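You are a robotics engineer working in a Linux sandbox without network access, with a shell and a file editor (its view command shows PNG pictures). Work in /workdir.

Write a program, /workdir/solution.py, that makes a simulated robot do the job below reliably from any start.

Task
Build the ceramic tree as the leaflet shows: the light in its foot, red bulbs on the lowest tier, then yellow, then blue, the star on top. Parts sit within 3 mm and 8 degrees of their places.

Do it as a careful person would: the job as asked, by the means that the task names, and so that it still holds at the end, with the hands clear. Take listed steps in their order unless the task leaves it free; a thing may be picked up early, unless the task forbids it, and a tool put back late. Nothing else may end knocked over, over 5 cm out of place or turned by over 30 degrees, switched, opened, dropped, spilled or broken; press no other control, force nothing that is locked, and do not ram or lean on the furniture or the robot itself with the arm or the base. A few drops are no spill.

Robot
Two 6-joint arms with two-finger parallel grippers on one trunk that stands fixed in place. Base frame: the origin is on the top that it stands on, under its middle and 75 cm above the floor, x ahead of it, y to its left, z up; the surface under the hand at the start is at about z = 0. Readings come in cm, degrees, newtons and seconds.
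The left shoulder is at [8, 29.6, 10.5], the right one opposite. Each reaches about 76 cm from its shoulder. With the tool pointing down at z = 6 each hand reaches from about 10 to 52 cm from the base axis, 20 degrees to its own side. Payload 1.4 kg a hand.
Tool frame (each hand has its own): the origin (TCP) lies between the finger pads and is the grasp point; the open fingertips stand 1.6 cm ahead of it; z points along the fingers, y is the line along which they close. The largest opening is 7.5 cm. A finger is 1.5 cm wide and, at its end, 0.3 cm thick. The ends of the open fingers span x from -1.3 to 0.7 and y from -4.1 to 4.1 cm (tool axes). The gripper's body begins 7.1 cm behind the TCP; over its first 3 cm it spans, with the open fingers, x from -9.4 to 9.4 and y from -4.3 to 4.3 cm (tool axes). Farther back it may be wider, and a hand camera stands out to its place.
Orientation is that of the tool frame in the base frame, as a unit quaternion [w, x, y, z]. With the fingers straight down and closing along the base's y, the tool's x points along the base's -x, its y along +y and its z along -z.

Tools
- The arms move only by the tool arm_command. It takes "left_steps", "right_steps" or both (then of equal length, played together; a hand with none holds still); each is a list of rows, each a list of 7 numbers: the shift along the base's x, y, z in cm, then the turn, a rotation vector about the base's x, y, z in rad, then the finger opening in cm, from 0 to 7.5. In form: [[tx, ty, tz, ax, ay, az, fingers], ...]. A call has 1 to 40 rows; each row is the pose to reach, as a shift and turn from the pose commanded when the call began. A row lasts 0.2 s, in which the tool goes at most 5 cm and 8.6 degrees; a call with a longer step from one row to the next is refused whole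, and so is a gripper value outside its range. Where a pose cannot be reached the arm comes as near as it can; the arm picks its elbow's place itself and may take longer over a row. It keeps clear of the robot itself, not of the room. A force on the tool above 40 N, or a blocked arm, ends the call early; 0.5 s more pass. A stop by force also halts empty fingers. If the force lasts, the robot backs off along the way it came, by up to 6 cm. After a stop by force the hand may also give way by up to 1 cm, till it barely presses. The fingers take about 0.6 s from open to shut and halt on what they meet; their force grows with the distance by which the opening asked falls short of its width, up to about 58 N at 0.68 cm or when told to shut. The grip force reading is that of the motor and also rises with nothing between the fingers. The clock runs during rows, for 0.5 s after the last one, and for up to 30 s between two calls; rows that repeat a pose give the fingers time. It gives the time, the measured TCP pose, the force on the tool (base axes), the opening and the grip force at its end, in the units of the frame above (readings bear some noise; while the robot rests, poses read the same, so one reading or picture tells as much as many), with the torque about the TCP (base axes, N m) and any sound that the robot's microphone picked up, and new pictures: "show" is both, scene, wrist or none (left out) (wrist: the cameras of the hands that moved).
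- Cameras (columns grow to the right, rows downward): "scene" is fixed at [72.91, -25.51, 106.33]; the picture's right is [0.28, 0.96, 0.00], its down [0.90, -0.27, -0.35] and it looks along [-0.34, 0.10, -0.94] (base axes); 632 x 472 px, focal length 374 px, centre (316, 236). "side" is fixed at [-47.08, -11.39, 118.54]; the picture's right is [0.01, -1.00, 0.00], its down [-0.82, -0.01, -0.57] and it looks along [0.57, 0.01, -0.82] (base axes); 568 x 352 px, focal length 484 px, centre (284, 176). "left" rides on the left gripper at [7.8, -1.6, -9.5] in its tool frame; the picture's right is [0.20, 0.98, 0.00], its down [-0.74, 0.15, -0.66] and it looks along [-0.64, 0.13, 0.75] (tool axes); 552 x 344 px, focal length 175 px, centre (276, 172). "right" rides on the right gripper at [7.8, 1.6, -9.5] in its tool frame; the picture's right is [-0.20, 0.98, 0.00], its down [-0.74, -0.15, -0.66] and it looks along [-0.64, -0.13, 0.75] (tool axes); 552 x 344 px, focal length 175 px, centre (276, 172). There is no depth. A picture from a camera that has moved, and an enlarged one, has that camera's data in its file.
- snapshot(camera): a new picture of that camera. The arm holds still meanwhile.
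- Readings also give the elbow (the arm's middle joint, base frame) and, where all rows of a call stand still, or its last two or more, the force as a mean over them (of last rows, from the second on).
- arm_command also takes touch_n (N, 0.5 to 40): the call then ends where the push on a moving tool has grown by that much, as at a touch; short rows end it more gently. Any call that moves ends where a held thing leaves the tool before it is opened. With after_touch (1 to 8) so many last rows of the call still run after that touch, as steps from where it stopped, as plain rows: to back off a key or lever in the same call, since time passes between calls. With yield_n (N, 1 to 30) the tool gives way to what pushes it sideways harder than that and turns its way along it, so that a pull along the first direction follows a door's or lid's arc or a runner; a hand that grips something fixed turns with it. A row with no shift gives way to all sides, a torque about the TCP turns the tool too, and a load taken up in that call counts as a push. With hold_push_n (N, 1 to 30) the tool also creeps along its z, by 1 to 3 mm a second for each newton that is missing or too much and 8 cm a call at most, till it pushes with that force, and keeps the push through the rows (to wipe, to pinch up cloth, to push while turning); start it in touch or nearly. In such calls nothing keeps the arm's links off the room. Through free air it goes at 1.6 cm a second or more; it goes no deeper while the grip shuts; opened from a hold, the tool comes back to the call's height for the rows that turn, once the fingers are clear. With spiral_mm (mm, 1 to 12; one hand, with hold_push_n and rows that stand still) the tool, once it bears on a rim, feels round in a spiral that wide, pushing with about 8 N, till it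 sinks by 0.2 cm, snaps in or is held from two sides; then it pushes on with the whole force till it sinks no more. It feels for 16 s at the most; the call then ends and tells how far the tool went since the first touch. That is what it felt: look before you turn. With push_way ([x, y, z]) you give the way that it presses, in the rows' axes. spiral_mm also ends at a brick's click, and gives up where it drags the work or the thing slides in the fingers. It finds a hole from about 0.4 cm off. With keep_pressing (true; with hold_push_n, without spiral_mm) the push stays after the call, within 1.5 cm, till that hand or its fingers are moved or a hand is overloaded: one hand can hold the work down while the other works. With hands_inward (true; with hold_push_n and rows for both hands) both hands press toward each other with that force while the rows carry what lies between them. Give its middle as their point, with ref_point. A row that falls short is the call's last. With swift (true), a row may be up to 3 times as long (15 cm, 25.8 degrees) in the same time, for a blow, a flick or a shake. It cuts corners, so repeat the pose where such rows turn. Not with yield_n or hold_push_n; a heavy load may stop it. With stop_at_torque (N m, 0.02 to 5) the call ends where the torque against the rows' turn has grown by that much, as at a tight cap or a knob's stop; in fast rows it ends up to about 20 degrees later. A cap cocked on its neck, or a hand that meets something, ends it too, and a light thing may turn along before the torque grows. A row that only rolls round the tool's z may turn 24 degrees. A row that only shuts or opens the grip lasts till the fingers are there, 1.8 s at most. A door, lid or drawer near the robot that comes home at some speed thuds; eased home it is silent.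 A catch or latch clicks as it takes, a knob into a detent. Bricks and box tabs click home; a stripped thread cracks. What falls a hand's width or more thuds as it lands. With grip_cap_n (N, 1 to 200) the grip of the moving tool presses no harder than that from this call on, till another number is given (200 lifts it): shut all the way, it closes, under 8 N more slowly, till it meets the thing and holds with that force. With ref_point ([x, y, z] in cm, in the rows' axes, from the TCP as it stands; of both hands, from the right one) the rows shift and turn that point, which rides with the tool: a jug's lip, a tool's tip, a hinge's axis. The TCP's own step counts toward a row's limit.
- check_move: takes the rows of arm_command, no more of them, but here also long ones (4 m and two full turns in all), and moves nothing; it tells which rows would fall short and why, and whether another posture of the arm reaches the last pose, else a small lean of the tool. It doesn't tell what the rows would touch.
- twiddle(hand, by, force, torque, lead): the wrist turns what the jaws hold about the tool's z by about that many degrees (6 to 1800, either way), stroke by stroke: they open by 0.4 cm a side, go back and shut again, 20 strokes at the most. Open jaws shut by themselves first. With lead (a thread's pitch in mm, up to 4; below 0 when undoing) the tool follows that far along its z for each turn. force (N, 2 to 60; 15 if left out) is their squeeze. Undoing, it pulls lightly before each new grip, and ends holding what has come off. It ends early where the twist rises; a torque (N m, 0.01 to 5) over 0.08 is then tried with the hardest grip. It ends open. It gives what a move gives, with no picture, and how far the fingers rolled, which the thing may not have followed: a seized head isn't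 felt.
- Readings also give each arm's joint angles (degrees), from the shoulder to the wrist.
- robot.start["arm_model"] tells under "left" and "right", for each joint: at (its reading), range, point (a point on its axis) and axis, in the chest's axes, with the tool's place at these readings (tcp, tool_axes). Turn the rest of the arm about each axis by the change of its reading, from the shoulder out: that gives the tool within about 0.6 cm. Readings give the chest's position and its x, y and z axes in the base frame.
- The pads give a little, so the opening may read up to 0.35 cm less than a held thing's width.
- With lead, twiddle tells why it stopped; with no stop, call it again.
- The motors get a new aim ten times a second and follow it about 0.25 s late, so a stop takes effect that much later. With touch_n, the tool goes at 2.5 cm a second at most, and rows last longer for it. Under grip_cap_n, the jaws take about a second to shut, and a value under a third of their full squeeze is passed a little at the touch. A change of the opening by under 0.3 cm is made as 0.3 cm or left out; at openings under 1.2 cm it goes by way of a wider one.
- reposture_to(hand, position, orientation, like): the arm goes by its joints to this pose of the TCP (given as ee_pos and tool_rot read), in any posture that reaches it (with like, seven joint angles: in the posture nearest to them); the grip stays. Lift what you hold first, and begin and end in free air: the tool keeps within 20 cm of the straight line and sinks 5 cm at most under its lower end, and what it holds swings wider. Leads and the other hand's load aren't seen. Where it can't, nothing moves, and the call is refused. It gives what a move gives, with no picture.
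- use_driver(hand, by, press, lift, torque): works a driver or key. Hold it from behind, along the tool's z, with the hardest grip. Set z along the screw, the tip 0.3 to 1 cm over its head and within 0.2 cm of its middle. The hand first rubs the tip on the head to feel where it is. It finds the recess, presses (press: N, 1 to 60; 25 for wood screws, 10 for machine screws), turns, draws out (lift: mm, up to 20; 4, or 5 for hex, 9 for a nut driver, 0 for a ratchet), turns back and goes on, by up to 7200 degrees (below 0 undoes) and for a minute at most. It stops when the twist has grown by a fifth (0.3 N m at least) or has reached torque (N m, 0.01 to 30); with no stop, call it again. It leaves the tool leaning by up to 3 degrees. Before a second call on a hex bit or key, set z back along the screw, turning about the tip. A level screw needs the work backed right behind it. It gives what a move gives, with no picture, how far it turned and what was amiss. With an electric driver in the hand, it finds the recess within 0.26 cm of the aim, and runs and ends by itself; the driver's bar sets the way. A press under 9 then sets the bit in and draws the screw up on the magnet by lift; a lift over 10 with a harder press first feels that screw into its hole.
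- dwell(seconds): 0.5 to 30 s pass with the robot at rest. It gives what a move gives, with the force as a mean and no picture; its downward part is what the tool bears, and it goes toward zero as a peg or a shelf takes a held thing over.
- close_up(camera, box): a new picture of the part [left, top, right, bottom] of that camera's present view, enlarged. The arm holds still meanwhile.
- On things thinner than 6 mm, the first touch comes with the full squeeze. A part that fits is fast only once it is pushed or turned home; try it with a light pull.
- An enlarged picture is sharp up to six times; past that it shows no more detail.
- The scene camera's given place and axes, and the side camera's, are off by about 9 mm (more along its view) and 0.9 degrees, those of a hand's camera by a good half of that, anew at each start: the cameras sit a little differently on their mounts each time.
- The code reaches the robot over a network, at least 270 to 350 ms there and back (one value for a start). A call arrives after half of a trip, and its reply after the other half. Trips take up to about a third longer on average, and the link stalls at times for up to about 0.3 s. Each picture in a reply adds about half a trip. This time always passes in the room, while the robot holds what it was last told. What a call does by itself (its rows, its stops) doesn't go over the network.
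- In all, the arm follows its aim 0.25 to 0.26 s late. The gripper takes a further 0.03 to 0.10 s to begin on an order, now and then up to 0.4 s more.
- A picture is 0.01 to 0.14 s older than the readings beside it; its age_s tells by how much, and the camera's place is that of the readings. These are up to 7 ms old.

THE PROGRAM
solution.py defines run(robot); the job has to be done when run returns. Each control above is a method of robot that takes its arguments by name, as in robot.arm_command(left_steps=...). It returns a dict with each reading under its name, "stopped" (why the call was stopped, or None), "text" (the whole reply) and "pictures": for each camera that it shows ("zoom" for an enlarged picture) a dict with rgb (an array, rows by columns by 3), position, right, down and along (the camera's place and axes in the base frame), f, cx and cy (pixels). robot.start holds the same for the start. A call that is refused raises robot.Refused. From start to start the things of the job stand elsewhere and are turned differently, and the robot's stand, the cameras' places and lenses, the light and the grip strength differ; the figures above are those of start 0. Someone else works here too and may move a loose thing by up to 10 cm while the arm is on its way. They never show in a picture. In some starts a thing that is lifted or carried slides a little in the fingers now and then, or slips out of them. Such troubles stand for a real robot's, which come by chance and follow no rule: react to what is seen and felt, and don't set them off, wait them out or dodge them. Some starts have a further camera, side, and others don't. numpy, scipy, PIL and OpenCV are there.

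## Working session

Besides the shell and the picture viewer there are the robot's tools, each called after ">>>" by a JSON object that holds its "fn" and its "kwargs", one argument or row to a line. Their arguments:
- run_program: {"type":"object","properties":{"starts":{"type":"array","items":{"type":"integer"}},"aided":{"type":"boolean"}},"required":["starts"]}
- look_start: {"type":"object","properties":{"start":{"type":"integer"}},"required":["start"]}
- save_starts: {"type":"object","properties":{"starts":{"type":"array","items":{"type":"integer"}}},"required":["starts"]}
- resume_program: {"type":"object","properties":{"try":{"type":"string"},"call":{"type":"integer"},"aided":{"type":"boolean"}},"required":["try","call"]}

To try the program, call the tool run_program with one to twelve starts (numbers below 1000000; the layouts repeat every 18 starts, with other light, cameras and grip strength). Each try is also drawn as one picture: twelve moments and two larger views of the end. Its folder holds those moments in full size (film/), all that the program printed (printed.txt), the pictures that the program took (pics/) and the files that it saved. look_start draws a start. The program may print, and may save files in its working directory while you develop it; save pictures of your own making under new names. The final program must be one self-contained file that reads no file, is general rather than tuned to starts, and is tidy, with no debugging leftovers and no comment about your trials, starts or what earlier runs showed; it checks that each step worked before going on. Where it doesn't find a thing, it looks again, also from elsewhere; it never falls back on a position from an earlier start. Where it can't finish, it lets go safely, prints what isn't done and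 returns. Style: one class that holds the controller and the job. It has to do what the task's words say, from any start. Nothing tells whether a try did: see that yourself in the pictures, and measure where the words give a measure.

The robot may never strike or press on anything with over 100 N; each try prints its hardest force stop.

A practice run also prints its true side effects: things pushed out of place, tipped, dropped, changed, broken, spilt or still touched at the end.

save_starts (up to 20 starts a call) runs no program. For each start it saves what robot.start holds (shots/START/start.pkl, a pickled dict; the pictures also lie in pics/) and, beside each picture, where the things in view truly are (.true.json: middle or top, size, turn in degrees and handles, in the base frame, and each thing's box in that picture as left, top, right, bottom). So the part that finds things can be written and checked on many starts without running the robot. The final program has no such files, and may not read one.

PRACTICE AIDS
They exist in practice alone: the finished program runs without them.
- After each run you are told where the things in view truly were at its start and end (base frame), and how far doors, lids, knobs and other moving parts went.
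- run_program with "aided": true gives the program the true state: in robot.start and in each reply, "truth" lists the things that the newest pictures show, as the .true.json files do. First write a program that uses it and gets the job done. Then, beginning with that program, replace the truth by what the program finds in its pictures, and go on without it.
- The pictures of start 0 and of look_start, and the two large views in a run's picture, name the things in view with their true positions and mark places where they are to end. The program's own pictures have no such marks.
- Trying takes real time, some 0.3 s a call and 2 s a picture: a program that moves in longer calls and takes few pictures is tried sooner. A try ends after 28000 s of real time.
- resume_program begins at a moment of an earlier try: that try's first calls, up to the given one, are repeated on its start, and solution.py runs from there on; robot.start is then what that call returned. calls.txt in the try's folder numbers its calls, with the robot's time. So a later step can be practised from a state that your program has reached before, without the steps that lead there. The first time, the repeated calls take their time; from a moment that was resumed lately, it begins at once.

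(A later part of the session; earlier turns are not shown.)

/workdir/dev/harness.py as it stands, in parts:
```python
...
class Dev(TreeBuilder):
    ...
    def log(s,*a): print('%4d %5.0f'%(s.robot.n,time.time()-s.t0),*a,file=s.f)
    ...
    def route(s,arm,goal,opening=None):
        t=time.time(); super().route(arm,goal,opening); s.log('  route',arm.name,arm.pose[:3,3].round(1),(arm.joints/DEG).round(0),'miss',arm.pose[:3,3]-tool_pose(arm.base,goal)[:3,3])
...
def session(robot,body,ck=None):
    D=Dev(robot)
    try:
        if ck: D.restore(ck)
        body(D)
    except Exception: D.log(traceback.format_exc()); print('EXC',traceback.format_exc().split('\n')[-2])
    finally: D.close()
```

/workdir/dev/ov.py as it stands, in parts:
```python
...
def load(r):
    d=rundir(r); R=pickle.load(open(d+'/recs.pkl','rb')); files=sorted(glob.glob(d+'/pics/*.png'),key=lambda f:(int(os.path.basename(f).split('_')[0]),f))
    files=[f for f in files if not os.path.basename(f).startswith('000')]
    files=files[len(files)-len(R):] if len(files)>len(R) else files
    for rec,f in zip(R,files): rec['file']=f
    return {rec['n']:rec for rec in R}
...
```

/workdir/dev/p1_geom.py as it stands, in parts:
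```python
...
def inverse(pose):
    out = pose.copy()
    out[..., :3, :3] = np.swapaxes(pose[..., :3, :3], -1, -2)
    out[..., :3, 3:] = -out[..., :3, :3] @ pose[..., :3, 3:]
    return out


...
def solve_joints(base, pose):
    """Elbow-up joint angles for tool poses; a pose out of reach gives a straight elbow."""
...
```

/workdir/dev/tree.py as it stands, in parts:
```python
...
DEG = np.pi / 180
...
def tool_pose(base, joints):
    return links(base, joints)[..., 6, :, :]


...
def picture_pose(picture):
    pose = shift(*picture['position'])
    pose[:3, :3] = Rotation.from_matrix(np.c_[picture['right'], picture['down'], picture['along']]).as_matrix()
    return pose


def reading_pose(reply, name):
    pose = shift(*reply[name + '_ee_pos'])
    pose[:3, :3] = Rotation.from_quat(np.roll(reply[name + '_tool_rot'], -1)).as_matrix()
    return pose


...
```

View /workdir/start0/pics/000_scene.png

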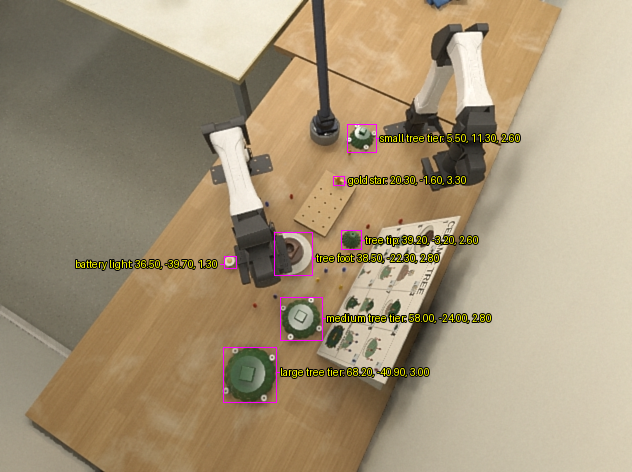

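```bash
cd /workdir/dev; export OMP_NUM_THREADS=1 OPENBLAS_NUM_THREADS=1; cat > mv0.py <<'E'
from tree import *
import pickle,sys,glob
np.set_printoptions(precision=2,suppress=True,linewidth=220)
M=pickle.load(open(glob.glob('../runs/%03d_*'%int(sys.argv[1]))[0]+'/moves.pkl','rb'))
for m in M:
    if m['arm']!='right': continue
    rows=np.vstack([m['c0'],m['rows']])
    print('%3d %2d'%(m['n'],len(m['rows'])),(m['held'] or '')[:3].ljust(3),'dc',' '.join('%6.2f'%v for v in (rows[-1]-rows[0])/DEG),'| dq',' '.join('%6.2f'%v for v in (m['q1']-m['q0'])/DEG),'| c-q',' '.join('%5.2f'%v for v in (rows[-1]-m['q1'])/DEG),'| q',' '.join('%3.0f'%v for v in m['q1'][1:4]/DEG))
E
python3 mv0.py 11
```

```text
  2 14     dc -40.68 -51.53   1.81 -17.23   0.61   0.70 | dq -40.68 -50.77   0.92 -16.34   0.71   0.40 | c-q -0.00 -0.76  0.89 -0.89 -0.09  0.30 | q -25  75  66
 29 12     dc  55.40  22.06  20.57  -2.30  -0.92  -0.03 | dq  55.39  20.85  21.05  -2.83  -0.98   0.41 | c-q  0.01  0.44  0.40 -0.36 -0.03 -0.14 | q  -4  96  63
 32 18     dc  52.77  12.71 -13.70  10.64 -19.66 -54.66 | dq  52.56  12.60 -12.74   9.97 -19.27 -54.08 | c-q  0.01  0.57 -0.56  0.28 -0.45 -0.73 | q   9  83  73
 35 27     dc -41.49  -3.62   2.98   8.01  43.16 118.96 | dq -41.37  -2.06   1.71   8.21  42.72 118.02 | c-q -0.40 -0.64  0.37  0.18  0.01 -0.09 | q   6  85  81
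 39 11     dc -14.62  -6.77  15.10 -25.32 -25.80 -72.19 | dq -14.26  -6.96  15.10 -24.83 -25.14 -71.49 | c-q -0.42 -0.42  0.38 -0.25 -0.54 -0.43 | q  -1 100  56
 41  6     dc   4.25  36.00 -33.31   3.07  13.48  32.06 | dq   3.42  35.20 -32.71   2.79  12.49  31.11 | c-q  0.36  0.47 -0.21 -0.03  0.39  0.44 | q  35  67  59
 43  5     dc   0.41   0.64   9.82  -9.99   0.17   0.09 | dq   0.52   0.38   9.59 -10.19   0.16   0.15 | c-q  0.25  0.61  0.30 -0.05  0.37  0.42 | q  35  77  49
 45  3     dc   0.08   0.51   3.47  -3.69   0.09   0.00 | dq   0.07   0.81   3.01  -3.40   0.03   0.11 | c-q  0.31  0.20  0.97 -0.56  0.38  0.24 | q  36  79  46
 47  2     dc   0.01  -1.18   0.69  -0.44   0.06   0.08 | dq   0.07  -0.20   1.44  -1.01  -0.04   0.03 | c-q  0.32 -0.76  0.21  0.04  0.53  0.41 | q  36  81  45
 49  2     dc   0.05  -0.28  -1.46   0.97   0.13  -0.00 | dq   0.23  -0.40  -0.45   0.50   0.35  -0.03 | c-q  0.17 -0.69 -0.66  0.41  0.25  0.42 | q  35  80  45
 51  1     dc   0.00   0.00   0.00  -0.00   0.00   0.00 | dq   0.15  -0.18  -0.30   0.13   0.25   0.35 | c-q  0.09 -0.62 -0.12  0.08  0.05  0.05 | q  35  80  46
 52  7 lig dc  -0.00  -0.51 -12.26  13.36  -0.00   0.00 | dq  -0.01  -1.08 -11.77  13.05  -0.10  -0.09 | c-q  0.10 -0.06 -0.61  0.40  0.15  0.14 | q  34  68  59
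 54  6 lig dc  -1.27 -30.34  33.08  -6.25 -11.67 -28.83 | dq  -1.17 -30.26  32.52  -5.73 -11.59 -28.64 | c-q -0.01 -0.16  0.04 -0.19 -0.02 -0.09 | q   4 100  53
 56  5 lig dc  -0.06   1.91   7.50  -8.46   1.10   0.00 | dq  -0.04   1.14   7.57  -8.63   0.52  -0.28 | c-q -0.14  0.57  0.06 -0.17  0.39 -0.01 | q   5 108  44
 58  4 lig dc  -0.00   0.34   1.52  -1.74  -0.62  -0.09 | dq   0.02   0.33   1.18  -1.52  -0.11  -0.04 | c-q -0.12  0.62  0.33 -0.36 -0.11 -0.11 | q   5 109  43
 60  4 lig dc  -0.00   0.25   0.73  -0.97  -0.08  -0.05 | dq  -0.12   0.40   0.80  -1.14  -0.04  -0.13 | c-q -0.03  0.44  0.30 -0.29 -0.14 -0.09 | q   6 110  42
 62  1 lig dc   0.00  -0.00   0.00   0.00   0.00   0.00 | dq  -0.03   0.35  -0.14   0.08  -0.05  -0.06 | c-q -0.06  0.17  0.47 -0.51 -0.12 -0.12 | q   6 110  42
 63  6     dc   0.00  -1.66 -11.86  12.79   0.00  -0.00 | dq  -0.00  -0.69 -10.94  11.88   0.09   0.00 | c-q -0.06 -0.80 -0.45  0.39 -0.22 -0.13 | q   5  99  54
 65 13     dc -31.76  40.97 -53.59   4.80  22.85  33.33 | dq -31.90  40.12 -54.54   5.49  22.11  32.66 | c-q -0.00  0.09  0.62 -0.44  0.53  0.50 | q  46  44  60
 67  6     dc   0.34  -2.29  14.44 -12.51   0.00   0.10 | dq   0.43  -1.61  15.05 -12.73   0.44   0.37 | c-q  0.05 -0.97  0.81 -0.52  0.09  0.32 | q  44  58  47
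 69  2     dc   0.04  -0.27  -0.32   0.01  -0.48   0.00 | dq   0.14  -0.63   1.01  -0.67  -0.03   0.24 | c-q  0.11 -0.85 -0.02 -0.05 -0.34  0.24 | q  44  59  47
 71  2     dc   0.04   0.05  -1.70   0.77  -0.24  -0.58 | dq   0.10  -0.27  -1.91   0.94  -0.37   0.04 | c-q  0.15 -0.70  0.56 -0.43 -0.17 -0.31 | q  44  57  48
 73  2     dc  -0.00   0.02   2.15  -0.99   0.65  -0.00 | dq   0.25  -0.32   3.06  -1.41   0.42   0.17 | c-q  0.05 -0.48 -0.05 -0.11  0.06 -0.29 | q  44  59  47
 75  2     dc  -0.02   0.04  -2.18   1.37  -0.69   0.01 | dq   0.09  -0.28  -0.66   0.43  -0.36  -0.04 | c-q  0.13 -0.49 -0.85  0.36 -0.14 -0.12 | q  44  58  47
 77  2     dc   0.02  -0.02   1.01  -0.69   0.74  -0.01 | dq   0.02  -0.13   0.16  -0.15   0.10   0.10 | c-q  0.20 -0.58  0.52 -0.50  0.46 -0.17 | q  44  58  48
 79  2     dc   0.01  -0.00   0.38  -0.18   0.12  -0.00 | dq   0.18  -0.23   1.02  -0.72   0.23   0.19 | c-q  0.10 -0.51  0.16 -0.05  0.28 -0.25 | q  44  58  47
 81  3     dc   0.03   0.81   3.69  -3.62  -0.58   0.00 | dq   0.13  -0.16   3.93  -3.76  -0.29   0.12 | c-q  0.09  0.18  0.51 -0.20 -0.05 -0.19 | q  44  62  44
 83  1     dc   0.00  -0.00   0.00  -0.00   0.00  -0.00 | dq   0.17  -0.16   0.37   0.09  -0.05   0.10 | c-q  0.10  0.23  0.09 -0.31  0.06 -0.10 | q  44  62  44
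 84  7 lar dc  -0.00   1.83 -17.72  15.95   0.00  -0.00 | dq   0.05   2.41 -16.47  16.74  -0.15   0.07 | c-q  0.04 -0.36 -1.16 -1.10  0.20 -0.18 | q  46  46  60
 86 21 lar dc  47.46 -64.02  70.52 -13.27 -33.36 -43.40 | dq  47.18 -63.86  70.56 -12.70 -32.87 -43.04 | c-q  0.48 -0.76 -0.60 -1.99 -0.19 -0.36 | q -17 116  48
 88  6 lar dc -23.15  14.21 -12.43   2.67 -12.48 -20.82 | dq -23.14  14.02 -11.97   1.95 -11.95 -21.14 | c-q  0.17 -0.39 -0.99 -1.41 -0.87 -0.11 | q  -4 104  50
 90  5 lar dc   0.50  -0.51   9.90  -9.13   1.52  -0.18 | dq   0.31  -0.14   9.36  -8.89   0.96  -0.23 | c-q  0.25 -0.60 -0.47 -1.71 -0.38 -0.20 | q  -4 113  41
 92  2 lar dc  -0.35  -0.92  -1.07  -0.14   0.01   0.06 | dq  -0.17   0.03  -0.55  -0.03   0.04  -0.27 | c-q -0.03 -1.30 -1.08 -1.95 -0.39 -0.02 | q  -4 112  41
 94  4 lar dc  -0.01   0.66   2.84  -1.84  -0.54   0.03 | dq  -0.30   0.17   1.71  -2.01  -0.12  -0.21 | c-q  0.14 -0.53 -0.16 -1.76 -0.93  0.03 | q  -4 114  39
 96  6 lar dc   0.00   0.26   2.37  -2.62   0.00   0.00 | dq  -0.17   0.32   2.28  -2.99  -0.04  -0.32 | c-q  0.12 -0.30 -0.21 -1.40 -0.99  0.14 | q  -4 117  36
 98  1 lar dc  -0.00  -0.00   0.00  -0.00  -0.00  -0.00 | dq  -0.11   0.20  -0.03  -0.77  -0.74  -0.09 | c-q  0.13 -0.19 -0.29 -0.80 -0.32  0.08 | q  -4 117  36
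 99  4     dc   0.00  -1.66  -7.81   7.07   0.01  -0.00 | dq   0.20  -1.53  -7.24   5.70  -0.21   0.07 | c-q -0.07 -0.32 -0.87  0.57 -0.11  0.01 | q  -6 110  41
101  8     dc -26.62  -3.34  11.20  22.87  16.18 -17.30 | dq -26.42  -3.35  10.43  22.93  15.73 -17.23 | c-q -0.33 -0.12 -0.13  0.35  0.17 -0.25 | q  -9 120  65
103  4     dc  -0.12   2.78   6.36  -9.27   0.62   0.01 | dq  -0.29   2.19   5.80  -8.38   0.38  -0.21 | c-q -0.11  0.71  0.26 -0.54  0.32 -0.05 | q  -7 126  56
105  2     dc  -0.17   0.16   0.28  -0.36   0.09  -0.10 | dq  -0.31   0.30   0.11  -0.34  -0.01  -0.31 | c-q -0.02  0.71  0.32 -0.56  0.43  0.12 | q  -7 126  56
107  4     dc   0.48   2.30   4.80  -6.98   0.10   0.66 | dq   0.16   2.69   4.65  -7.18  -0.01   0.22 | c-q  0.23  0.51  0.26 -0.31  0.53  0.45 | q  -5 131  49
109  1     dc   0.00   0.00  -0.00   0.00  -0.00  -0.00 | dq   0.18   0.15  -0.15   0.04   0.42   0.09 | c-q  0.11  0.58  0.19 -0.28  0.10  0.34 | q  -5 131  49
110  7 red dc   0.00  -4.53 -11.72  15.15   0.00   0.00 | dq  -0.01  -3.60 -10.91  14.50   0.01   0.13 | c-q  0.12 -0.34 -0.62  0.37  0.10  0.21 | q  -8 120  63
112  9 red dc  35.76  12.21 -19.77   5.87   8.41  65.31 | dq  35.83  11.46 -19.70   5.62   8.28  65.51 | c-q -0.03  0.57 -0.83  0.65  0.24 -0.13 | q   3 101  69
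114  5 red dc   0.23   0.94   8.20  -8.58  -0.81  -0.72 | dq   0.12   1.10   7.19  -7.95  -0.34  -0.49 | c-q  0.14  0.39  0.24 -0.06 -0.19 -0.25 | q   4 108  61
116  2 red dc  -0.00  -0.76  -0.97   0.79  -0.09   0.75 | dq   0.01   0.06  -0.42   0.55  -0.16   0.16 | c-q  0.08 -0.41 -0.40  0.22 -0.25  0.21 | q   4 108  61
118  5 red dc   0.00   0.97   2.67  -2.71  -0.06   0.01 | dq   0.09   0.31   1.76  -2.15   0.08   0.09 | c-q  0.04  0.31  0.57 -0.32 -0.37  0.18 | q   4 109  59
120  3 red dc  -0.00   0.18   1.19  -1.38  -0.00   0.07 | dq  -0.06   0.42   0.84  -1.08   0.04  -0.03 | c-q  0.09  0.18  0.76 -0.49 -0.33  0.29 | q   5 110  58
122  1 red dc   0.00   0.00   0.00   0.00   0.00   0.00 | dq   0.04   0.03  -0.02   0.09   0.04   0.00 | c-q  0.08  0.21  0.70 -0.46 -0.33  0.28 | q   5 110  58
123  5     dc  -0.00  -1.61 -10.06  10.71  -0.00  -0.00 | dq  -0.02  -0.96  -8.70   9.82  -0.28   0.11 | c-q  0.10 -0.44 -0.67  0.42 -0.06  0.17 | q   4 102  68
125 11     dc   8.08  27.12 -26.34  -7.69  -3.64 -21.66 | dq   8.13  26.37 -27.27  -7.24  -3.59 -21.25 | c-q  0.05  0.29  0.30 -0.04 -0.14 -0.25 | q  30  74  60
127  4     dc   0.33   0.49   6.74  -7.53  -0.00  -0.49 | dq   0.16   0.35   6.09  -7.00   0.06  -0.17 | c-q  0.18  0.64  0.62 -0.43 -0.12 -0.58 | q  30  81  53
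129  2     dc  -0.35   0.26  -0.00  -0.15   0.00  -0.04 | dq  -0.29   0.23   0.09  -0.18  -0.17  -0.38 | c-q  0.01  0.78  0.32 -0.26 -0.04 -0.32 | q  30  81  53
131  2     dc  -0.00   0.19  -0.82   0.75   0.43   0.00 | dq  -0.03   0.82  -0.57   0.49   0.01  -0.28 | c-q -0.06  0.38 -0.22  0.19  0.26 -0.17 | q  31  81  53
133  4     dc  -0.00   1.05   5.46  -6.39  -0.00   0.61 | dq  -0.11   1.31   4.11  -5.48  -0.01   0.01 | c-q  0.05  0.39  0.80 -0.61  0.24  0.32 | q  32  85  48
135  1     dc   0.00   0.00  -0.00   0.00   0.00  -0.00 | dq  -0.05   0.27  -0.12   0.07   0.12  -0.00 | c-q -0.00  0.09  0.99 -0.76  0.02  0.16 | q  32  85  48
136  7 red dc   0.00  -2.26 -12.08  13.62   0.00  -0.00 | dq  -0.10  -1.15 -10.91  12.86  -0.13   0.05 | c-q  0.10 -1.01 -0.18 -0.00  0.14  0.11 | q  31  74  61
138  6 red dc -13.26  -2.79  -5.56   7.99   4.26  16.26 | dq -13.17  -2.64  -6.10   8.18   4.16  15.76 | c-q -0.08 -0.94  0.11 -0.08  0.20  0.57 | q  28  68  69
140  5 red dc  -0.21  -0.45   9.90  -9.14  -0.63   0.25 | dq  -0.07  -0.56   9.44  -8.71  -0.21   0.71 | c-q -0.19 -0.93  0.80 -0.68 -0.24  0.08 | q  28  77  60
142  2 red dc  -0.05   0.00  -0.94  -0.01   0.60  -0.84 | dq   0.10  -0.22   0.33  -0.61   0.24  -0.52 | c-q -0.32 -0.72 -0.44 -0.05  0.10 -0.21 | q  27  78  60
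144  2 red dc   0.00  -0.00  -0.15   0.55   0.01   0.61 | dq   0.06   0.01  -0.32   0.22   0.11   0.25 | c-q -0.25 -0.72 -0.26  0.27  0.06  0.14 | q  27  77  60
146  2 red dc  -0.00  -0.01   1.18   0.06  -0.00  -0.54 | dq  -0.04  -0.28   0.67   0.45   0.07  -0.13 | c-q -0.20 -0.40  0.15 -0.06 -0.01 -0.26 | q  27  78  60
148  2 red dc   0.44   0.33  -1.06  -0.98  -0.00  -0.00 | dq   0.26  -0.02  -0.30  -0.87   0.02  -0.20 | c-q  0.01 -0.05 -0.57 -0.23  0.01 -0.10 | q  27  78  59
150  2 red dc   0.12  -0.02   1.09   0.85   0.01   0.57 | dq  -0.07  -0.10   0.41   0.45  -0.01   0.34 | c-q  0.22 -0.04  0.22  0.09  0.01  0.07 | q  27  78  60
152  2 red dc   0.13  -0.80   0.06  -0.90  -0.01  -0.58 | dq   0.01  -0.00  -0.07  -0.17  -0.24  -0.23 | c-q  0.26 -0.92  0.47 -0.76  0.22 -0.29 | q  27  78  60
154  4 red dc   0.10  -0.02   1.94  -2.12   0.26   0.56 | dq   0.06   0.08   1.08  -1.88  -0.00   0.01 | c-q  0.21 -0.97  1.33 -0.98  0.32  0.28 | q  27  79  58
156  5 red dc   0.00  -0.06   1.35  -1.38   0.05  -0.00 | dq   0.01  -1.26   2.35  -2.58  -0.03  -0.03 | c-q  0.19  0.27  0.26  0.28  0.31  0.21 | q  26  81  55
158  1 red dc   0.00  -0.00   0.00  -0.00   0.00   0.00 | dq   0.07   0.05   0.02  -0.00   0.06  -0.09 | c-q  0.12  0.27  0.23  0.30  0.19  0.27 | q  26  81  55
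159  5     dc   0.00  -0.07 -11.18   9.76  -0.00   0.00 | dq  -0.02  -0.14 -10.30   9.62   0.02  -0.05 | c-q  0.14  0.34 -0.66  0.44  0.17  0.32 | q  26  71  65
161  9     dc  18.29 -48.56  59.57  -6.49   4.24  17.98 | dq  18.07 -48.28  58.76  -6.02   3.84  17.86 | c-q  0.32 -0.01  0.21 -0.06  0.41  0.30 | q -22 130  59
163  4     dc  -0.59   2.09   6.77  -7.91  -0.66  -0.00 | dq  -0.09   1.74   6.54  -7.54  -0.16   0.39 | c-q -0.23  0.42  0.40 -0.47 -0.15 -0.07 | q -21 136  51
165  4     dc  -0.00   2.27   5.14  -7.31   0.85  -0.56 | dq  -0.24   2.23   5.33  -7.69   0.29  -0.64 | c-q  0.01  0.42  0.26 -0.15  0.39 -0.00 | q -19 142  44
167  1     dc   0.00   0.00  -0.00   0.00   0.00   0.00 | dq   0.00   0.19   0.26  -0.26   0.26   0.04 | c-q -0.07  0.26  0.02  0.09  0.05 -0.17 | q -18 142  44
168  7 red dc   0.00  -3.88 -12.52  15.52   0.00   0.00 | dq   0.03  -3.27 -11.86  15.34   0.14  -0.09 | c-q -0.10 -0.35 -0.64  0.27 -0.09 -0.09 | q -22 130  59
170  9 red dc  -5.11  39.28 -45.80   5.16 -13.06 -48.50 | dq  -4.99  38.30 -45.65   4.86 -12.86 -48.10 | c-q -0.21  0.64 -0.73  0.44 -0.27 -0.52 | q  17  84  64
172  5 red dc  -0.11   0.55   8.63  -8.44   0.00  -0.33 | dq  -0.25   0.59   7.52  -7.80  -0.02  -0.77 | c-q -0.23  0.88  0.04  0.03 -0.29 -0.23 | q  17  92  56
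174  2 red dc  -0.05   0.24  -1.02   0.87   0.00   0.00 | dq  -0.20   0.87  -0.81   0.83  -0.07  -0.26 | c-q -0.22  0.46 -0.34  0.11 -0.26 -0.18 | q  18  92  57
176  2 red dc  -0.01  -1.10   1.35  -1.04  -0.00   0.59 | dq  -0.21   0.14   0.06  -0.34  -0.12   0.03 | c-q -0.12 -0.59  0.73 -0.46 -0.16  0.25 | q  18  92  56
178  4 red dc  -0.00   0.00   1.71  -1.74   0.56  -0.52 | dq  -0.08  -0.14   1.30  -1.31   0.19  -0.15 | c-q -0.13 -0.23  0.92 -0.81  0.17 -0.26 | q  17  93  55
180  4 red dc  -0.00   0.78   1.17  -1.32  -0.53  -0.01 | dq  -0.13   0.26   0.42  -0.74  -0.49  -0.13 | c-q -0.11  0.40  1.57 -1.45  0.11 -0.27 | q  17  94  54
182  1 red dc  -0.00   0.00   0.00   0.00   0.00  -0.00 | dq  -0.20   0.28   0.25  -0.40  -0.05  -0.18 | c-q -0.08  0.39  1.03 -0.91  0.12 -0.24 | q  17  95  54
183  5     dc  -0.00  -0.70 -10.54  10.90   0.00  -0.00 | dq   0.04  -0.15  -8.96   9.58   0.11  -0.06 | c-q -0.12 -0.16 -0.55  0.41  0.01 -0.19 | q  17  86  63
185 19     dc -22.89 -21.04  30.58  -0.98  12.08  66.64 | dq -22.87 -20.69  29.39  -0.43  11.92  65.69 | c-q -0.24 -0.25  0.29  0.01  0.19  0.62 | q  -4 115  63
187  4     dc  -0.35   2.75   6.09  -7.70  -0.89   0.23 | dq  -0.27   2.02   5.93  -7.53  -0.57   0.83 | c-q -0.12  0.34  0.42 -0.18 -0.08  0.17 | q  -2 121  55
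189  4     dc   0.35   2.11   4.72  -6.86   0.66  -0.86 | dq   0.44   1.90   4.71  -6.57   0.39  -0.36 | c-q  0.02  0.54  0.49 -0.51  0.13 -0.06 | q   0 126  49
191  2     dc  -0.54   0.22   0.01  -0.31  -0.82   0.61 | dq  -0.23   0.45   0.10  -0.60  -0.60   0.29 | c-q -0.12  0.17  0.47 -0.24 -0.17  0.35 | q   1 126  48
193  2     dc   0.38  -0.94  -0.03   0.81  -0.00  -0.08 | dq   0.52  -0.20   0.04   0.37  -0.19   0.15 | c-q -0.06 -0.67  0.46  0.21 -0.09  0.30 | q   1 126  48
195  1     dc   0.00   0.00   0.00   0.00   0.00  -0.00 | dq   0.22  -0.10   0.06   0.07  -0.04   0.46 | c-q  0.09 -0.69  0.48  0.11 -0.05  0.08 | q   1 126  48
196  7 red dc   0.00  -3.59 -11.53  14.43  -0.00   0.00 | dq  -0.01  -3.59 -10.59  14.18  -0.00  -0.01 | c-q  0.10 -0.69 -0.46  0.36 -0.05  0.09 | q  -3 115  63
198  6 red dc  -2.74  18.35 -28.59  13.76   2.33  27.84 | dq  -2.31  17.24 -28.76  13.99   1.94  27.69 | c-q -0.17  0.31 -0.22  0.11  0.26  0.44 | q  15  86  77
200  5 red dc   0.20   0.40   8.99  -8.88  -0.60   0.08 | dq   0.52   0.07   8.72  -8.63  -0.25   0.61 | c-q -0.23  0.54  0.13 -0.20 -0.23  0.09 | q  15  95  68
202  2 red dc  -0.14   0.23  -1.31   0.81   0.55   0.00 | dq   0.16  -0.02  -0.17   0.24   0.31   0.24 | c-q -0.09  0.74 -1.00  0.45  0.08  0.21 | q  15  95  68
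204  2 red dc   0.02   0.20  -0.32   0.14  -0.54  -0.19 | dq   0.23   0.23  -0.33  -0.00  -0.37   0.11 | c-q -0.04  0.64 -0.89  0.58 -0.10  0.13 | q  15  95  68
206  2 red dc   0.13   0.05   0.00   0.21   0.81   0.04 | dq   0.32   0.35  -0.50   0.44   0.39   0.27 | c-q  0.07  0.36 -0.37  0.35  0.33  0.23 | q  15  94  69
208  2 red dc   0.12  -0.96   0.82  -0.67  -0.00   0.05 | dq   0.37  -0.09   0.20  -0.26   0.19   0.36 | c-q  0.14 -0.56  0.31 -0.11  0.10  0.24 | q  15  94  68
210  2 red dc   0.16  -0.14   0.14   0.75  -0.46   0.05 | dq   0.39  -0.20   0.14   0.44  -0.30   0.42 | c-q  0.19 -0.51  0.35  0.17 -0.10  0.15 | q  15  94  69
212  2 red dc   0.18  -0.00   0.05  -0.85   0.62   0.01 | dq   0.36  -0.05   0.10  -0.13   0.24   0.37 | c-q  0.33 -0.45  0.31 -0.54  0.30  0.13 | q  15  94  69
```

```bash
cd /workdir; cat > solution.py <<'E'
import sys; sys.path.insert(0,'/workdir/dev')
from harness import *
def body(D):
    np.set_printoptions(precision=3)
    arm=D.arms[1]; R=D.robot
    def show(tag,r):
        s=''
        if 'right_ee_pos' in r:
            q=solve_joints(arm.base,reading_pose(r,'right'))/DEG; s+=' read %s pos %s J %s'%(q,r['right_ee_pos'],r.get('right_joint angles'))
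        for k,p in r.get('pictures',{}).items():
            s+='\n              pic  %s %s'%(solve_joints(arm.base,picture_pose(p)@inverse(arm.camera.given))/DEG,(picture_pose(p)@inverse(arm.camera.given))[:3,3])
        D.log(tag,s)
    D.log(list(R.start.keys()),R.start['right_ee_pos'],R.start['right_tool_rot'],R.start['pictures']['right']['position'],R.start['pictures']['right']['right'])
    for q in ([-1,15,95,68,8,74],[20,30,70,60,0,-40],[-20,-10,110,60,10,10]):
        D.route(arm,np.array(q)*DEG); show('route',R.last)
        r=R.snapshot(camera='right'); show('snap ',r); D.log(list(r.keys()))
        show('zoom ',R.close_up(camera='right',box=[100,100,300,225]))
        show('dwell',R.dwell(seconds=1.0))
        show('snap ',R.snapshot(camera='right'))
        show('still',R.arm_command(right_steps=[[0,0,0,0,0,0,7.5]],show='wrist'))
        show('snap ',R.snapshot(camera='right'))
        show('up   ',R.arm_command(right_steps=[[0,0,.5,0,0,0,7.5]]*3,show='wrist'))
        show('snap ',R.snapshot(camera='right'))
        show('down ',R.arm_command(right_steps=[[0,0,-.5,0,0,0,7.5]]*3,show='wrist'))
        show('snap ',R.snapshot(camera='right'))
def run(robot): session(robot,body)
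E
ls runs/011_start11/pics | head -5; cat runs/011_start11/pics/$(ls runs/011_start11/pics | grep json | tail -1); head -c 1500 runs/011_start11/calls.txt
```

```text
000_left.json
000_left.png
000_right.json
000_right.png
000_scene.json
{"position": [37.76, -18.96, 17.33], "right": [0.9901, 0.1405, 0.0109], "down": [0.0839, -0.6495, 0.7558], "along": [0.1134, -0.7472, -0.6548], "f": 562.3, "cx": 319.4, "cy": 266.8, "age_s": 0.098}1 3.2 s arm_command
2 6.9 s arm_command
3 7.3 s close_up
4 8.1 s close_up
5 8.8 s close_up
6 9.5 s close_up
7 10.3 s close_up
8 11.0 s close_up
9 11.8 s close_up
10 12.6 s close_up
11 13.3 s close_up
12 14.1 s close_up
13 14.8 s close_up
14 15.4 s close_up
15 15.9 s close_up
16 16.6 s close_up
17 17.2 s close_up
18 18.0 s close_up
19 22.8 s arm_command
20 23.2 s close_up
21 23.8 s snapshot
22 27.9 s arm_command
23 28.3 s close_up
24 28.9 s snapshot
25 33.9 s arm_command
26 34.3 s close_up
27 34.9 s snapshot
28 40.7 s arm_command
29 44.0 s arm_command
30 44.4 s close_up
31 45.1 s snapshot
32 49.9 s arm_command
33 50.2 s close_up
34 50.8 s snapshot
35 54.9 s arm_command
36 58.4 s arm_command
37 58.7 s close_up
38 59.3 s snapshot
39 62.9 s arm_command
40 63.3 s close_up
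41 65.9 s arm_command
42 66.3 s snapshot
43 68.5 s arm_command
44 68.9 s close_up
45 70.7 s arm_command
46 71.1 s close_up
47 72.6 s arm_command
48 73.0 s close_up
49 74.6 s arm_command
50 75.1 s close_up
51 77.5 s arm_command
52 79.8 s arm_command
53 80.2 s close_up
54 82.7 s arm_command
55 83.1 s close_up
56 85.2 s arm_command
57 85.6 s close_up
58 87.6 s arm_command
59 88.0 s close_up
60 90.0 s arm_command
61 90.4 s close_up
62 91.9 s arm_command
63 94.1 s arm_command
64 94.5 s close_up
65 98.3 s arm_command
66 98.7 s snapshot
67 101.0 s arm_command
68 101.4 s close_up
69 102.9 s arm_command
70 103.3 s close_up
71 104.8 s arm_command
72 105.2 s close_up
73 106.7 s arm_command
74 107.2 s close_up
75 108.9 s arm
```

>>> {"fn": "run_program", "kwargs": {
  "starts": [11]
}}

```text
start 11: the program ran to its end; ended at 43 s after 33 calls; force stops 0; side effects: none; picture: runs/012_start11/film.png
truly, at the start (base frame, cm): tree foot middle [39.4, -21.0, 2.8], turned -44.0 degrees; battery light middle [50.9, -18.3, 1.3], turned 126.0 degrees; large tree tier middle [57.3, -49.7, 3.0], turned -55.0 degrees; red peg bulb middle [22.3, -20.3, 1.9], turned -162.0 degrees; red peg bulb middle [44.3, -11.3, 1.9], turned 123.0 degrees; red peg bulb middle [30.6, -27.5, 1.9], turned 172.0 degrees; medium tree tier middle [58.0, -27.4, 2.8], turned -44.0 degrees; yellow peg bulb middle [32.0, 7.7, 1.9], turned 66.0 degrees; yellow peg bulb middle [23.6, 15.8, 1.9], turned -140.0 degrees; yellow peg bulb middle [26.4, 1.8, 1.9], turned 21.0 degrees; small tree tier middle [12.9, 6.8, 2.6], turned -70.0 degrees; blue peg bulb middle [1.5, -8.4, 1.9], turned -85.0 degrees; blue peg bulb middle [28.2, 18.4, 1.9], turned -45.0 degrees; blue peg bulb middle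 [21.9, -29.1, 1.9], turned 56.0 degrees; blue peg bulb middle [32.7, 13.3, 1.9], turned 0.0 degrees; tree tip middle [35.8, 2.9, 2.6], turned 43.0 degrees
truly, at the end (base frame, cm): tree foot middle [39.4, -21.0, 2.8], turned -44.0 degrees; battery light middle [50.9, -18.3, 1.3], turned 126.0 degrees; large tree tier middle [57.3, -49.7, 3.0], turned -55.0 degrees; red peg bulb middle [22.3, -20.3, 1.9], turned -162.0 degrees; red peg bulb middle [44.3, -11.3, 1.9], turned 123.0 degrees; red peg bulb middle [30.6, -27.5, 1.9], turned 172.0 degrees; red peg bulb middle [26.7, -38.6, 1.9], turned 120.0 degrees; medium tree tier middle [58.0, -27.4, 2.8], turned -44.0 degrees; yellow peg bulb middle [32.0, 7.7, 1.9], turned 66.0 degrees; yellow peg bulb middle [23.6, 15.8, 1.9], turned -140.0 degrees; yellow peg bulb middle [47.8, -41.6, 1.9], turned 105.0 degrees; yellow peg bulb middle [26.4, 1.8, 1.9], turned 21.0 degrees; small tree tier middle [12.9, 6.8, 2.6], turned -70.0 degrees; blue peg bulb middle [1.5, -8.4, 1.9], turned -85.0 degrees; blue peg bulb middle [28.2, 18.4, 1.9], turned -45.0 degrees; blue peg bulb middle [21.9, -29.1, 1.9], turned 56.0 degrees
```

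```bash
cd /workdir; cat runs/012_start11/dbg.txt | cut -c1-230
```

```text
   0     0 ['stopped', 'text', 'clock', 'left_ee_pos', 'left_tool_rot', 'left_contact_force', 'left_wrist_torque', 'left_grip_width', 'left_grip_force', 'left_joint angles', 'left_elbow', 'right_ee_pos', 'right_tool_rot', 'right_c
   1     2   route right [ 39.6 -28.7   8.6] [-1. 15. 95. 68.  8. 74.] miss [-0.006  0.012 -0.165]
   1     2 route  read [-1.024 15.035 95.34  67.608  7.902 73.84 ] pos [39.57, -28.7, 8.61] J [-1.0, 15.1, 0.0, 95.3, 67.7, 97.9, 73.8]
   2     3 snap  
              pic  [-1.276 15.13  95.218 67.772  7.906 73.609] [ 39.543 -28.853   8.611]
   2     3 ['stopped', 'text', 'taken', 'pictures']
   3     4 zoom  
              pic  [-1.276 15.13  95.218 67.774  7.906 73.611] [ 39.543 -28.853   8.611]
   4     5 dwell  read [-0.996 15.145 95.245 67.757  7.927 73.879] pos [39.55, -28.69, 8.59] J [-1.0, 15.1, 0.0, 95.3, 67.7, 97.9, 73.8]
   5     6 snap  
              pic  [-1.292 15.129 95.241 67.756  7.909 73.609] [ 39.54  -28.863   8.602]
   6     8 still  read [-1.013 15.145 95.246 67.755  7.926 73.862] pos [39.55, -28.7, 8.59] J [-1.1, 15.1, 0.0, 95.3, 67.7, 97.9, 73.8]
              pic  [-1.293 15.106 95.27  67.753  7.91  73.616] [ 39.528 -28.864   8.602]
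   7     8 snap  
              pic  [-1.293 15.106 95.27  67.755  7.91  73.618] [ 39.527 -28.864   8.602]
   8    10 up     read [-1.078 14.809 95.385 68.193  7.874 73.745] pos [39.3, -28.72, 8.72] J [-1.1, 14.9, 0.0, 95.3, 68.3, 97.9, 73.8]
              pic  [-1.383 14.888 95.294 68.304  7.912 73.53 ] [ 39.284 -28.913   8.716]
   9    11 snap  
              pic  [-1.383 14.901 95.254 68.323  7.912 73.532] [ 39.294 -28.913   8.726]
  10    12 down   read [-1.229 14.81  95.374 67.627  7.871 73.876] pos [39.56, -28.81, 8.72] J [-1.2, 14.9, 0.0, 95.3, 67.7, 97.9, 73.8]
              pic  [-1.516 14.92  95.22  67.768  7.91  73.514] [ 39.548 -28.997   8.726]
  11    13 snap  
              pic  [-1.516 14.918 95.221 67.768  7.91  73.517] [ 39.548 -28.997   8.726]
  12    17   route right [ 49.7 -17.1  11.5] [ 20.  30.  70.  60.  -0. -40.] miss [ 0.081 -0.027  0.246]
  12    17 route  read [ 19.887  29.77   69.864  59.911  -0.063 -39.692] pos [49.73, -17.15, 11.53] J [19.9, 29.9, 0.0, 69.7, 60.0, 89.9, -39.7]
  13    18 snap  
              pic  [ 20.     29.657  70.025  59.932  -0.051 -39.573] [ 49.63  -17.087  11.527]
  13    18 ['stopped', 'text', 'taken', 'pictures']
  14    19 zoom  
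              pic  [ 20.009  29.686  69.98   59.944  -0.048 -39.569] [ 49.64  -17.076  11.528]
  15    20 dwell  read [ 19.925  29.795  69.849  59.901  -0.05  -39.657] pos [49.73, -17.12, 11.52] J [19.9, 29.9, 0.0, 69.7, 60.0, 89.9, -39.7]
  16    21 snap  
              pic  [ 20.024  29.683  69.982  59.936  -0.051 -39.568] [ 49.639 -17.064  11.53 ]
  17    22 still  read [ 19.938  29.802  69.838  59.915  -0.063 -39.742] pos [49.73, -17.11, 11.52] J [19.9, 29.9, 0.0, 69.7, 60.0, 89.9, -39.7]
              pic  [ 20.025  29.677  69.99   59.929  -0.053 -39.575] [ 49.639 -17.062  11.53 ]
  18    23 snap  
              pic  [ 20.026  29.674  69.995  59.925  -0.054 -39.58 ] [ 49.638 -17.062  11.531]
  19    24 up     read [ 19.91   29.896  68.413  60.902  -0.113 -39.66 ] pos [49.85, -17.07, 12.11] J [19.9, 30.0, 0.0, 68.3, 61.0, 89.9, -39.7]
              pic  [ 20.027  29.701  68.74   60.757  -0.052 -39.576] [ 49.76  -17.017  12.1  ]
  20    25 snap  
              pic  [ 20.027  29.698  68.745  60.752  -0.053 -39.578] [ 49.76  -17.016  12.1  ]
  21    27 down   read [ 19.945  30.084  68.443  60.426  -0.039 -39.697] pos [50.03, -17.0, 12.0] J [20.0, 30.0, 0.0, 68.6, 60.3, 89.9, -39.7]
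              pic  [ 20.018  29.671  69.04   60.14   -0.068 -39.59 ] [ 49.895 -16.971  12.021]
  22    28 snap  
              pic  [ 20.023  29.649  69.074  60.133  -0.069 -39.589] [ 49.884 -16.971  12.02 ]
  23    30   route right [ 30.1 -41.   14.1] [-20. -10. 110.  60.  10.  10.] miss [-0.211  0.085 -0.123]
  23    30 route  read [-19.975  -9.901 110.096  60.464   9.951   9.767] pos [30.14, -41.05, 14.08] J [-20.0, -9.9, 0.0, 110.1, 60.5, 99.9, 9.8]
  24    31 snap  
              pic  [-20.095  -9.743 109.963  60.476   9.934   9.747] [ 30.171 -41.117  14.078]
  24    31 ['stopped', 'text', 'taken', 'pictures']
  25    32 zoom  
              pic  [-20.103  -9.761 110.003  60.46    9.932   9.74 ] [ 30.16  -41.117  14.068]
  26    33 dwell  read [-19.992  -9.913 110.126  60.459   9.962   9.862] pos [30.13, -41.05, 14.07] J [-20.0, -9.9, 0.0, 110.1, 60.5, 99.9, 9.8]
  27    34 snap  
              pic  [-20.111  -9.752 109.999  60.472   9.936   9.753] [ 30.156 -41.119  14.065]
  28    35 still  read [-19.999  -9.934 110.143  60.461   9.959   9.855] pos [30.12, -41.05, 14.07] J [-20.0, -9.9, 0.0, 110.2, 60.5, 99.9, 9.9]
              pic  [-20.121  -9.768 110.013  60.481   9.938   9.752] [ 30.144 -41.12   14.063]
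  29    36 snap  
              pic  [-20.122  -9.768 110.037  60.461   9.941   9.755] [ 30.143 -41.121  14.053]
  30    37 up     read [-20.058  -9.892 109.887  61.377   9.854   9.701] pos [29.85, -40.96, 14.12] J [-20.0, -9.9, 0.0, 109.9, 61.4, 99.9, 9.9]
              pic  [-20.19   -9.778 109.708  61.433   9.913   9.708] [ 29.869 -41.049  14.16 ]
  31    38 snap  
              pic  [-20.191  -9.784 109.71   61.428   9.915   9.71 ] [ 29.869 -41.05   14.162]
  32    39 down   read [-20.059  -9.976 110.184  60.821   9.848   9.814] pos [29.96, -40.99, 14.04] J [-20.0, -10.0, 0.0, 110.2, 60.8, 99.9, 9.9]
              pic  [-20.131  -9.826 110.018  60.825   9.951   9.774] [ 30.001 -41.075  14.064]
  33    40 snap  
              pic  [-20.133  -9.826 110.018  60.826   9.955   9.778] [ 30.    -41.076  14.064]
  33    40 END robot time 40 clock 42
```

```bash
cd /workdir/dev; export OMP_NUM_THREADS=1 OPENBLAS_NUM_THREADS=1; cat > mv1.py <<'E'
from tree import *
import pickle,sys,glob
np.set_printoptions(precision=3,suppress=True,linewidth=220)
d=glob.glob('../runs/%03d_*'%int(sys.argv[1]))[0]
M=pickle.load(open(d+'/moves.pkl','rb')); R={r['n']:r for r in pickle.load(open(d+'/recs.pkl','rb'))}
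for name,y in (('right',-30),('left',30)):
    base=np.array([6,y,0.]); P=[]
    for m in M:
        n=m['n']+(len(m['rows'])-1)//24+1
        if m['arm']==name and n in R and R[n]['cam']==name: P.append((n,tool_pose(base,m['q1']),picture_pose(R[n]['pic'])))
    T=np.array([p[1] for p in P]); C=np.array([p[2] for p in P])
    A=np.concatenate([T[:,:3,:3],np.tile(np.eye(3),(len(T),1,1))],2).reshape(-1,6); b=(C[:,:3,3]-T[:,:3,3]).ravel()
    x=np.linalg.lstsq(A,b,rcond=None)[0]; res=(b-A@x).reshape(-1,3); print(name,x,'res',res.std(0))
    rel=Rotation.from_matrix((inverse(T)@C)[:,:3,:3]); mean=rel.mean(); rr=(rel*mean.inv()).as_rotvec()/DEG; print('rot res',rr.std(0), mean.as_matrix())
    if name=='right':
        for p,r,q in zip(P,res,rr): print(p[0],r,q)
E
python3 mv1.py 11 | awk 'NR<60 || /left/'
```

```text
right [ 7.774  1.613 -9.506 -0.112 -0.102  0.011] res [0.022 0.026 0.027]
rot res [0.055 0.062 0.063] [[-0.203 -0.739 -0.643]
 [ 0.979 -0.153 -0.133]
 [-0.    -0.656  0.755]]
30 [-0.01   0.045 -0.025] [-0.097  0.015 -0.197]
33 [ 0.031 -0.007 -0.003] [-0.089 -0.078 -0.017]
37 [ 0.03  -0.046  0.009] [-0.047  0.079 -0.016]
40 [-0.005 -0.008  0.007] [ 0.004 -0.002  0.018]
42 [0.004 0.026 0.026] [ 0.008  0.042 -0.044]
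44 [0.008 0.019 0.   ] [0.065 0.098 0.062]
46 [-0.012 -0.026 -0.017] [-0.067  0.016 -0.059]
48 [0.011 0.023 0.002] [0.03  0.001 0.021]
50 [0.03  0.008 0.016] [-0.032  0.087  0.058]
53 [-0.01  0.04 -0.  ] [ 0.033 -0.03   0.001]
55 [0.006 0.041 0.009] [0.077 0.114 0.09 ]
57 [ 0.011 -0.032 -0.033] [-0.032  0.007  0.072]
59 [ 0.018 -0.007 -0.003] [-0.052  0.08   0.024]
61 [-0.015  0.008  0.031] [-0.037  0.05   0.022]
64 [0.01  0.021 0.05 ] [-0.079 -0.01  -0.04 ]
66 [ 0.044 -0.029  0.004] [-0.005 -0.088  0.054]
68 [ 0.008 -0.032 -0.003] [ 0.012 -0.019 -0.02 ]
70 [-0.004  0.041 -0.007] [-0.02   0.027 -0.003]
72 [-0.028 -0.024 -0.019] [ 0.016 -0.041 -0.069]
74 [ 0.    -0.035  0.031] [-0.006  0.126 -0.017]
76 [0.004 0.046 0.019] [ 0.042  0.005 -0.021]
78 [-0.     0.032 -0.046] [ 0.047 -0.057 -0.052]
80 [ 0.016  0.    -0.004] [ 0.045 -0.025 -0.102]
82 [-0.113 -0.009 -0.162] [ 0.098  0.198 -0.13 ]
85 [-0.027 -0.012  0.038] [-0.054  0.023 -0.036]
87 [0.012 0.003 0.031] [-0.048 -0.06  -0.214]
89 [0.038 0.008 0.011] [-0.006 -0.013  0.009]
91 [-0.012  0.015  0.015] [-0.095 -0.028  0.045]
93 [-0.011  0.007 -0.023] [0.029 0.002 0.04 ]
95 [-0.007  0.044  0.007] [-0.002 -0.032 -0.001]
97 [-0.029 -0.006  0.034] [-0.018  0.022  0.028]
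100 [-0.002 -0.02   0.014] [0.061 0.101 0.128]
102 [-0.03  -0.035  0.023] [0.086 0.045 0.05 ]
104 [ 0.028 -0.002  0.006] [-0.027 -0.028 -0.021]
106 [-0.002  0.018 -0.014] [-0.012 -0.009  0.028]
108 [-0.027 -0.024 -0.01 ] [ 0.027 -0.03   0.052]
111 [ 0.016  0.025 -0.004] [-0.015 -0.041  0.032]
113 [ 0.01  -0.034  0.033] [-0.06   0.045 -0.058]
115 [-0.017  0.021 -0.024] [0.085 0.014 0.069]
117 [ 0.026 -0.015  0.04 ] [-0.082 -0.121 -0.017]
119 [-0.03  -0.003 -0.024] [-0.126 -0.039 -0.03 ]
121 [ 0.003 -0.004 -0.012] [-0.091 -0.082  0.026]
124 [0.017 0.004 0.017] [-0.018 -0.009 -0.014]
126 [-0.019 -0.041 -0.019] [-0.122 -0.019 -0.041]
128 [-0.     0.005 -0.035] [ 0.019 -0.006 -0.061]
130 [-0.012 -0.007 -0.002] [ 0.082 -0.091  0.022]
132 [-0.025 -0.061  0.028] [-0.004 -0.05   0.079]
134 [0.035 0.031 0.009] [0.032 0.064 0.05 ]
137 [-0.012 -0.016  0.021] [-0.005 -0.076 -0.067]
139 [ 0.034 -0.01   0.035] [-0.     0.033  0.049]
141 [ 0.022 -0.015 -0.014] [-0.011 -0.024 -0.032]
143 [ 0.023 -0.054  0.004] [-0.073  0.002  0.124]
145 [-0.018 -0.008 -0.017] [-0.051  0.005 -0.021]
147 [ 0.004 -0.009  0.017] [-0.056  0.024  0.056]
149 [ 0.022 -0.002 -0.003] [-0.002  0.06   0.065]
left [ 7.756 -1.633 -9.528  0.11  -0.028 -0.007] res [0.005 0.001 0.018]
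```

```bash
cd /workdir/dev; export OMP_NUM_THREADS=1 OPENBLAS_NUM_THREADS=1; cat > mv2.py <<'E'
from tree import *
import pickle,sys,glob
np.set_printoptions(precision=2,suppress=True,linewidth=220)
for f in sorted(glob.glob('../shots/*/start.pkl'))[:14]:
    s=pickle.load(open(f,'rb')); out=[]
    for name in('left','right'):
        g=inverse(reading_pose(s,name))@picture_pose(s['pictures'][name]); out+=[g[:3,3],g[:3,2],s['pictures'][name]['f'],s['pictures'][name]['rgb'].shape[:2]]
    am=s['arm_model']['right']; 
    print(f.split('/')[2],*out,s['chest position'],(am['joints'][0]['point'] if 'joints' in am else am.keys()))
print(s['arm_model']['right'])
E
python3 mv2.py
```

```text
0 [ 7.77 -1.66 -9.53] [-0.64  0.13  0.75] 174.9 (344, 552) [ 7.91  1.65 -9.52] [-0.64 -0.13  0.75] 174.9 (344, 552) [0.01, 0.01, 10.5] dict_keys(['at', 'range', 'point', 'axis', 'slides', 'tcp', 'tool_axes'])
1 [ 7.73 -1.69 -9.5 ] [-0.64  0.13  0.75] 174.9 (344, 552) [ 8.12  1.61 -9.29] [-0.64 -0.13  0.75] 174.9 (344, 552) [-0.01, 0.0, 10.5] dict_keys(['at', 'range', 'point', 'axis', 'slides', 'tcp', 'tool_axes'])
10 [ 7.79 -1.72 -9.5 ] [-0.64  0.14  0.75] 174.9 (344, 552) [ 7.92  1.65 -9.53] [-0.64 -0.13  0.75] 174.9 (344, 552) [-0.01, 0.01, 10.48] dict_keys(['at', 'range', 'point', 'axis', 'slides', 'tcp', 'tool_axes'])
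1000 [ 7.83 -1.55 -9.5 ] [-0.64  0.13  0.75] 174.9 (344, 552) [ 7.69  1.64 -9.51] [-0.64 -0.14  0.75] 174.9 (344, 552) [0.0, 0.0, 10.48] dict_keys(['at', 'range', 'point', 'axis', 'slides', 'tcp', 'tool_axes'])
1001 [ 7.71 -1.64 -9.51] [-0.64  0.13  0.75] 174.9 (344, 552) [ 7.85  1.48 -9.5 ] [-0.64 -0.13  0.75] 174.9 (344, 552) [0.01, 0.01, 10.5] dict_keys(['at', 'range', 'point', 'axis', 'slides', 'tcp', 'tool_axes'])
1002 [ 7.83 -1.69 -9.5 ] [-0.64  0.13  0.75] 174.9 (344, 552) [ 7.87  1.71 -9.52] [-0.64 -0.13  0.75] 174.9 (344, 552) [0.01, -0.01, 10.5] dict_keys(['at', 'range', 'point', 'axis', 'slides', 'tcp', 'tool_axes'])
11 [ 7.7  -1.65 -9.52] [-0.64  0.13  0.76] 174.9 (344, 552) [ 7.89  1.52 -9.54] [-0.64 -0.13  0.75] 174.9 (344, 552) [0.01, -0.01, 10.51] dict_keys(['at', 'range', 'point', 'axis', 'slides', 'tcp', 'tool_axes'])
12 [ 7.71 -1.63 -9.53] [-0.64  0.13  0.75] 174.9 (344, 552) [ 7.87  1.51 -9.52] [-0.64 -0.13  0.75] 174.9 (344, 552) [0.0, 0.0, 10.5] dict_keys(['at', 'range', 'point', 'axis', 'slides', 'tcp', 'tool_axes'])
13 [ 7.82 -1.63 -9.48] [-0.64  0.13  0.75] 174.9 (344, 552) [ 7.71  1.72 -9.54] [-0.64 -0.14  0.75] 174.9 (344, 552) [-0.01, 0.02, 10.51] dict_keys(['at', 'range', 'point', 'axis', 'slides', 'tcp', 'tool_axes'])
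14 [ 7.81 -1.53 -9.51] [-0.64  0.13  0.75] 174.9 (344, 552) [ 7.71  1.57 -9.43] [-0.64 -0.13  0.75] 174.9 (344, 552) [-0.01, -0.01, 10.52] dict_keys(['at', 'range', 'point', 'axis', 'slides', 'tcp', 'tool_axes'])
15 [ 7.85 -1.6  -9.5 ] [-0.64  0.13  0.75] 174.9 (344, 552) [ 7.76  1.7  -9.5 ] [-0.65 -0.13  0.75] 174.9 (344, 552) [0.0, -0.02, 10.51] dict_keys(['at', 'range', 'point', 'axis', 'slides', 'tcp', 'tool_axes'])
16 [ 7.75 -1.68 -9.52] [-0.64  0.13  0.76] 174.9 (344, 552) [ 7.96  1.57 -9.54] [-0.64 -0.13  0.75] 174.9 (344, 552) [0.0, 0.0, 10.5] dict_keys(['at', 'range', 'point', 'axis', 'slides', 'tcp', 'tool_axes'])
17 [ 7.78 -1.56 -9.51] [-0.64  0.13  0.75] 174.9 (344, 552) [ 7.7   1.53 -9.53] [-0.64 -0.13  0.75] 174.9 (344, 552) [0.01, -0.01, 10.51] dict_keys(['at', 'range', 'point', 'axis', 'slides', 'tcp', 'tool_axes'])
18 [ 7.77 -1.56 -9.49] [-0.64  0.13  0.75] 174.9 (344, 552) [ 7.69  1.54 -9.52] [-0.64 -0.13  0.75] 174.9 (344, 552) [-0.01, -0.01, 10.49] dict_keys(['at', 'range', 'point', 'axis', 'slides', 'tcp', 'tool_axes'])
{'at': [0.42, 26.14, 0.0, 73.32, 82.29, 89.71, 0.56], 'range': [[-148.0, 173.0], [-88.0, 118.0], [0.0, 0.0], [2.0, 175.0], [-88.0, 88.0], [2.0, 178.0], [-118.0, 118.0]], 'point': [[6.0, -30.0, -4.09], [8.0, -29.98, 0.0], [8.0, -29.98, 0.0], [19.63, -29.9, 23.7], [44.78, -29.72, 25.6], [48.51, -29.69, 18.08], [44.45, -29.7, 14.67]], 'axis': [[0.0, 0.0, 1.0], [-0.0072, 1.0, 0.0], [0.0, 0.0, 0.0], [-0.0072, 1.0, 0.0], [-0.0072, 1.0, 0.0], [-0.9995, -0.0072, 0.0304], [-0.0305, 0.0049, -0.9995]], 'slides': [False, False, False, False, False, False, False], 'tcp': [39.65, -29.63, 1.71], 'tool_axes': [[-0.9995, 0.0025, 0.0305], [0.0026, 1.0, 0.0048], [-0.0305, 0.0049, -0.9995]]}
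```

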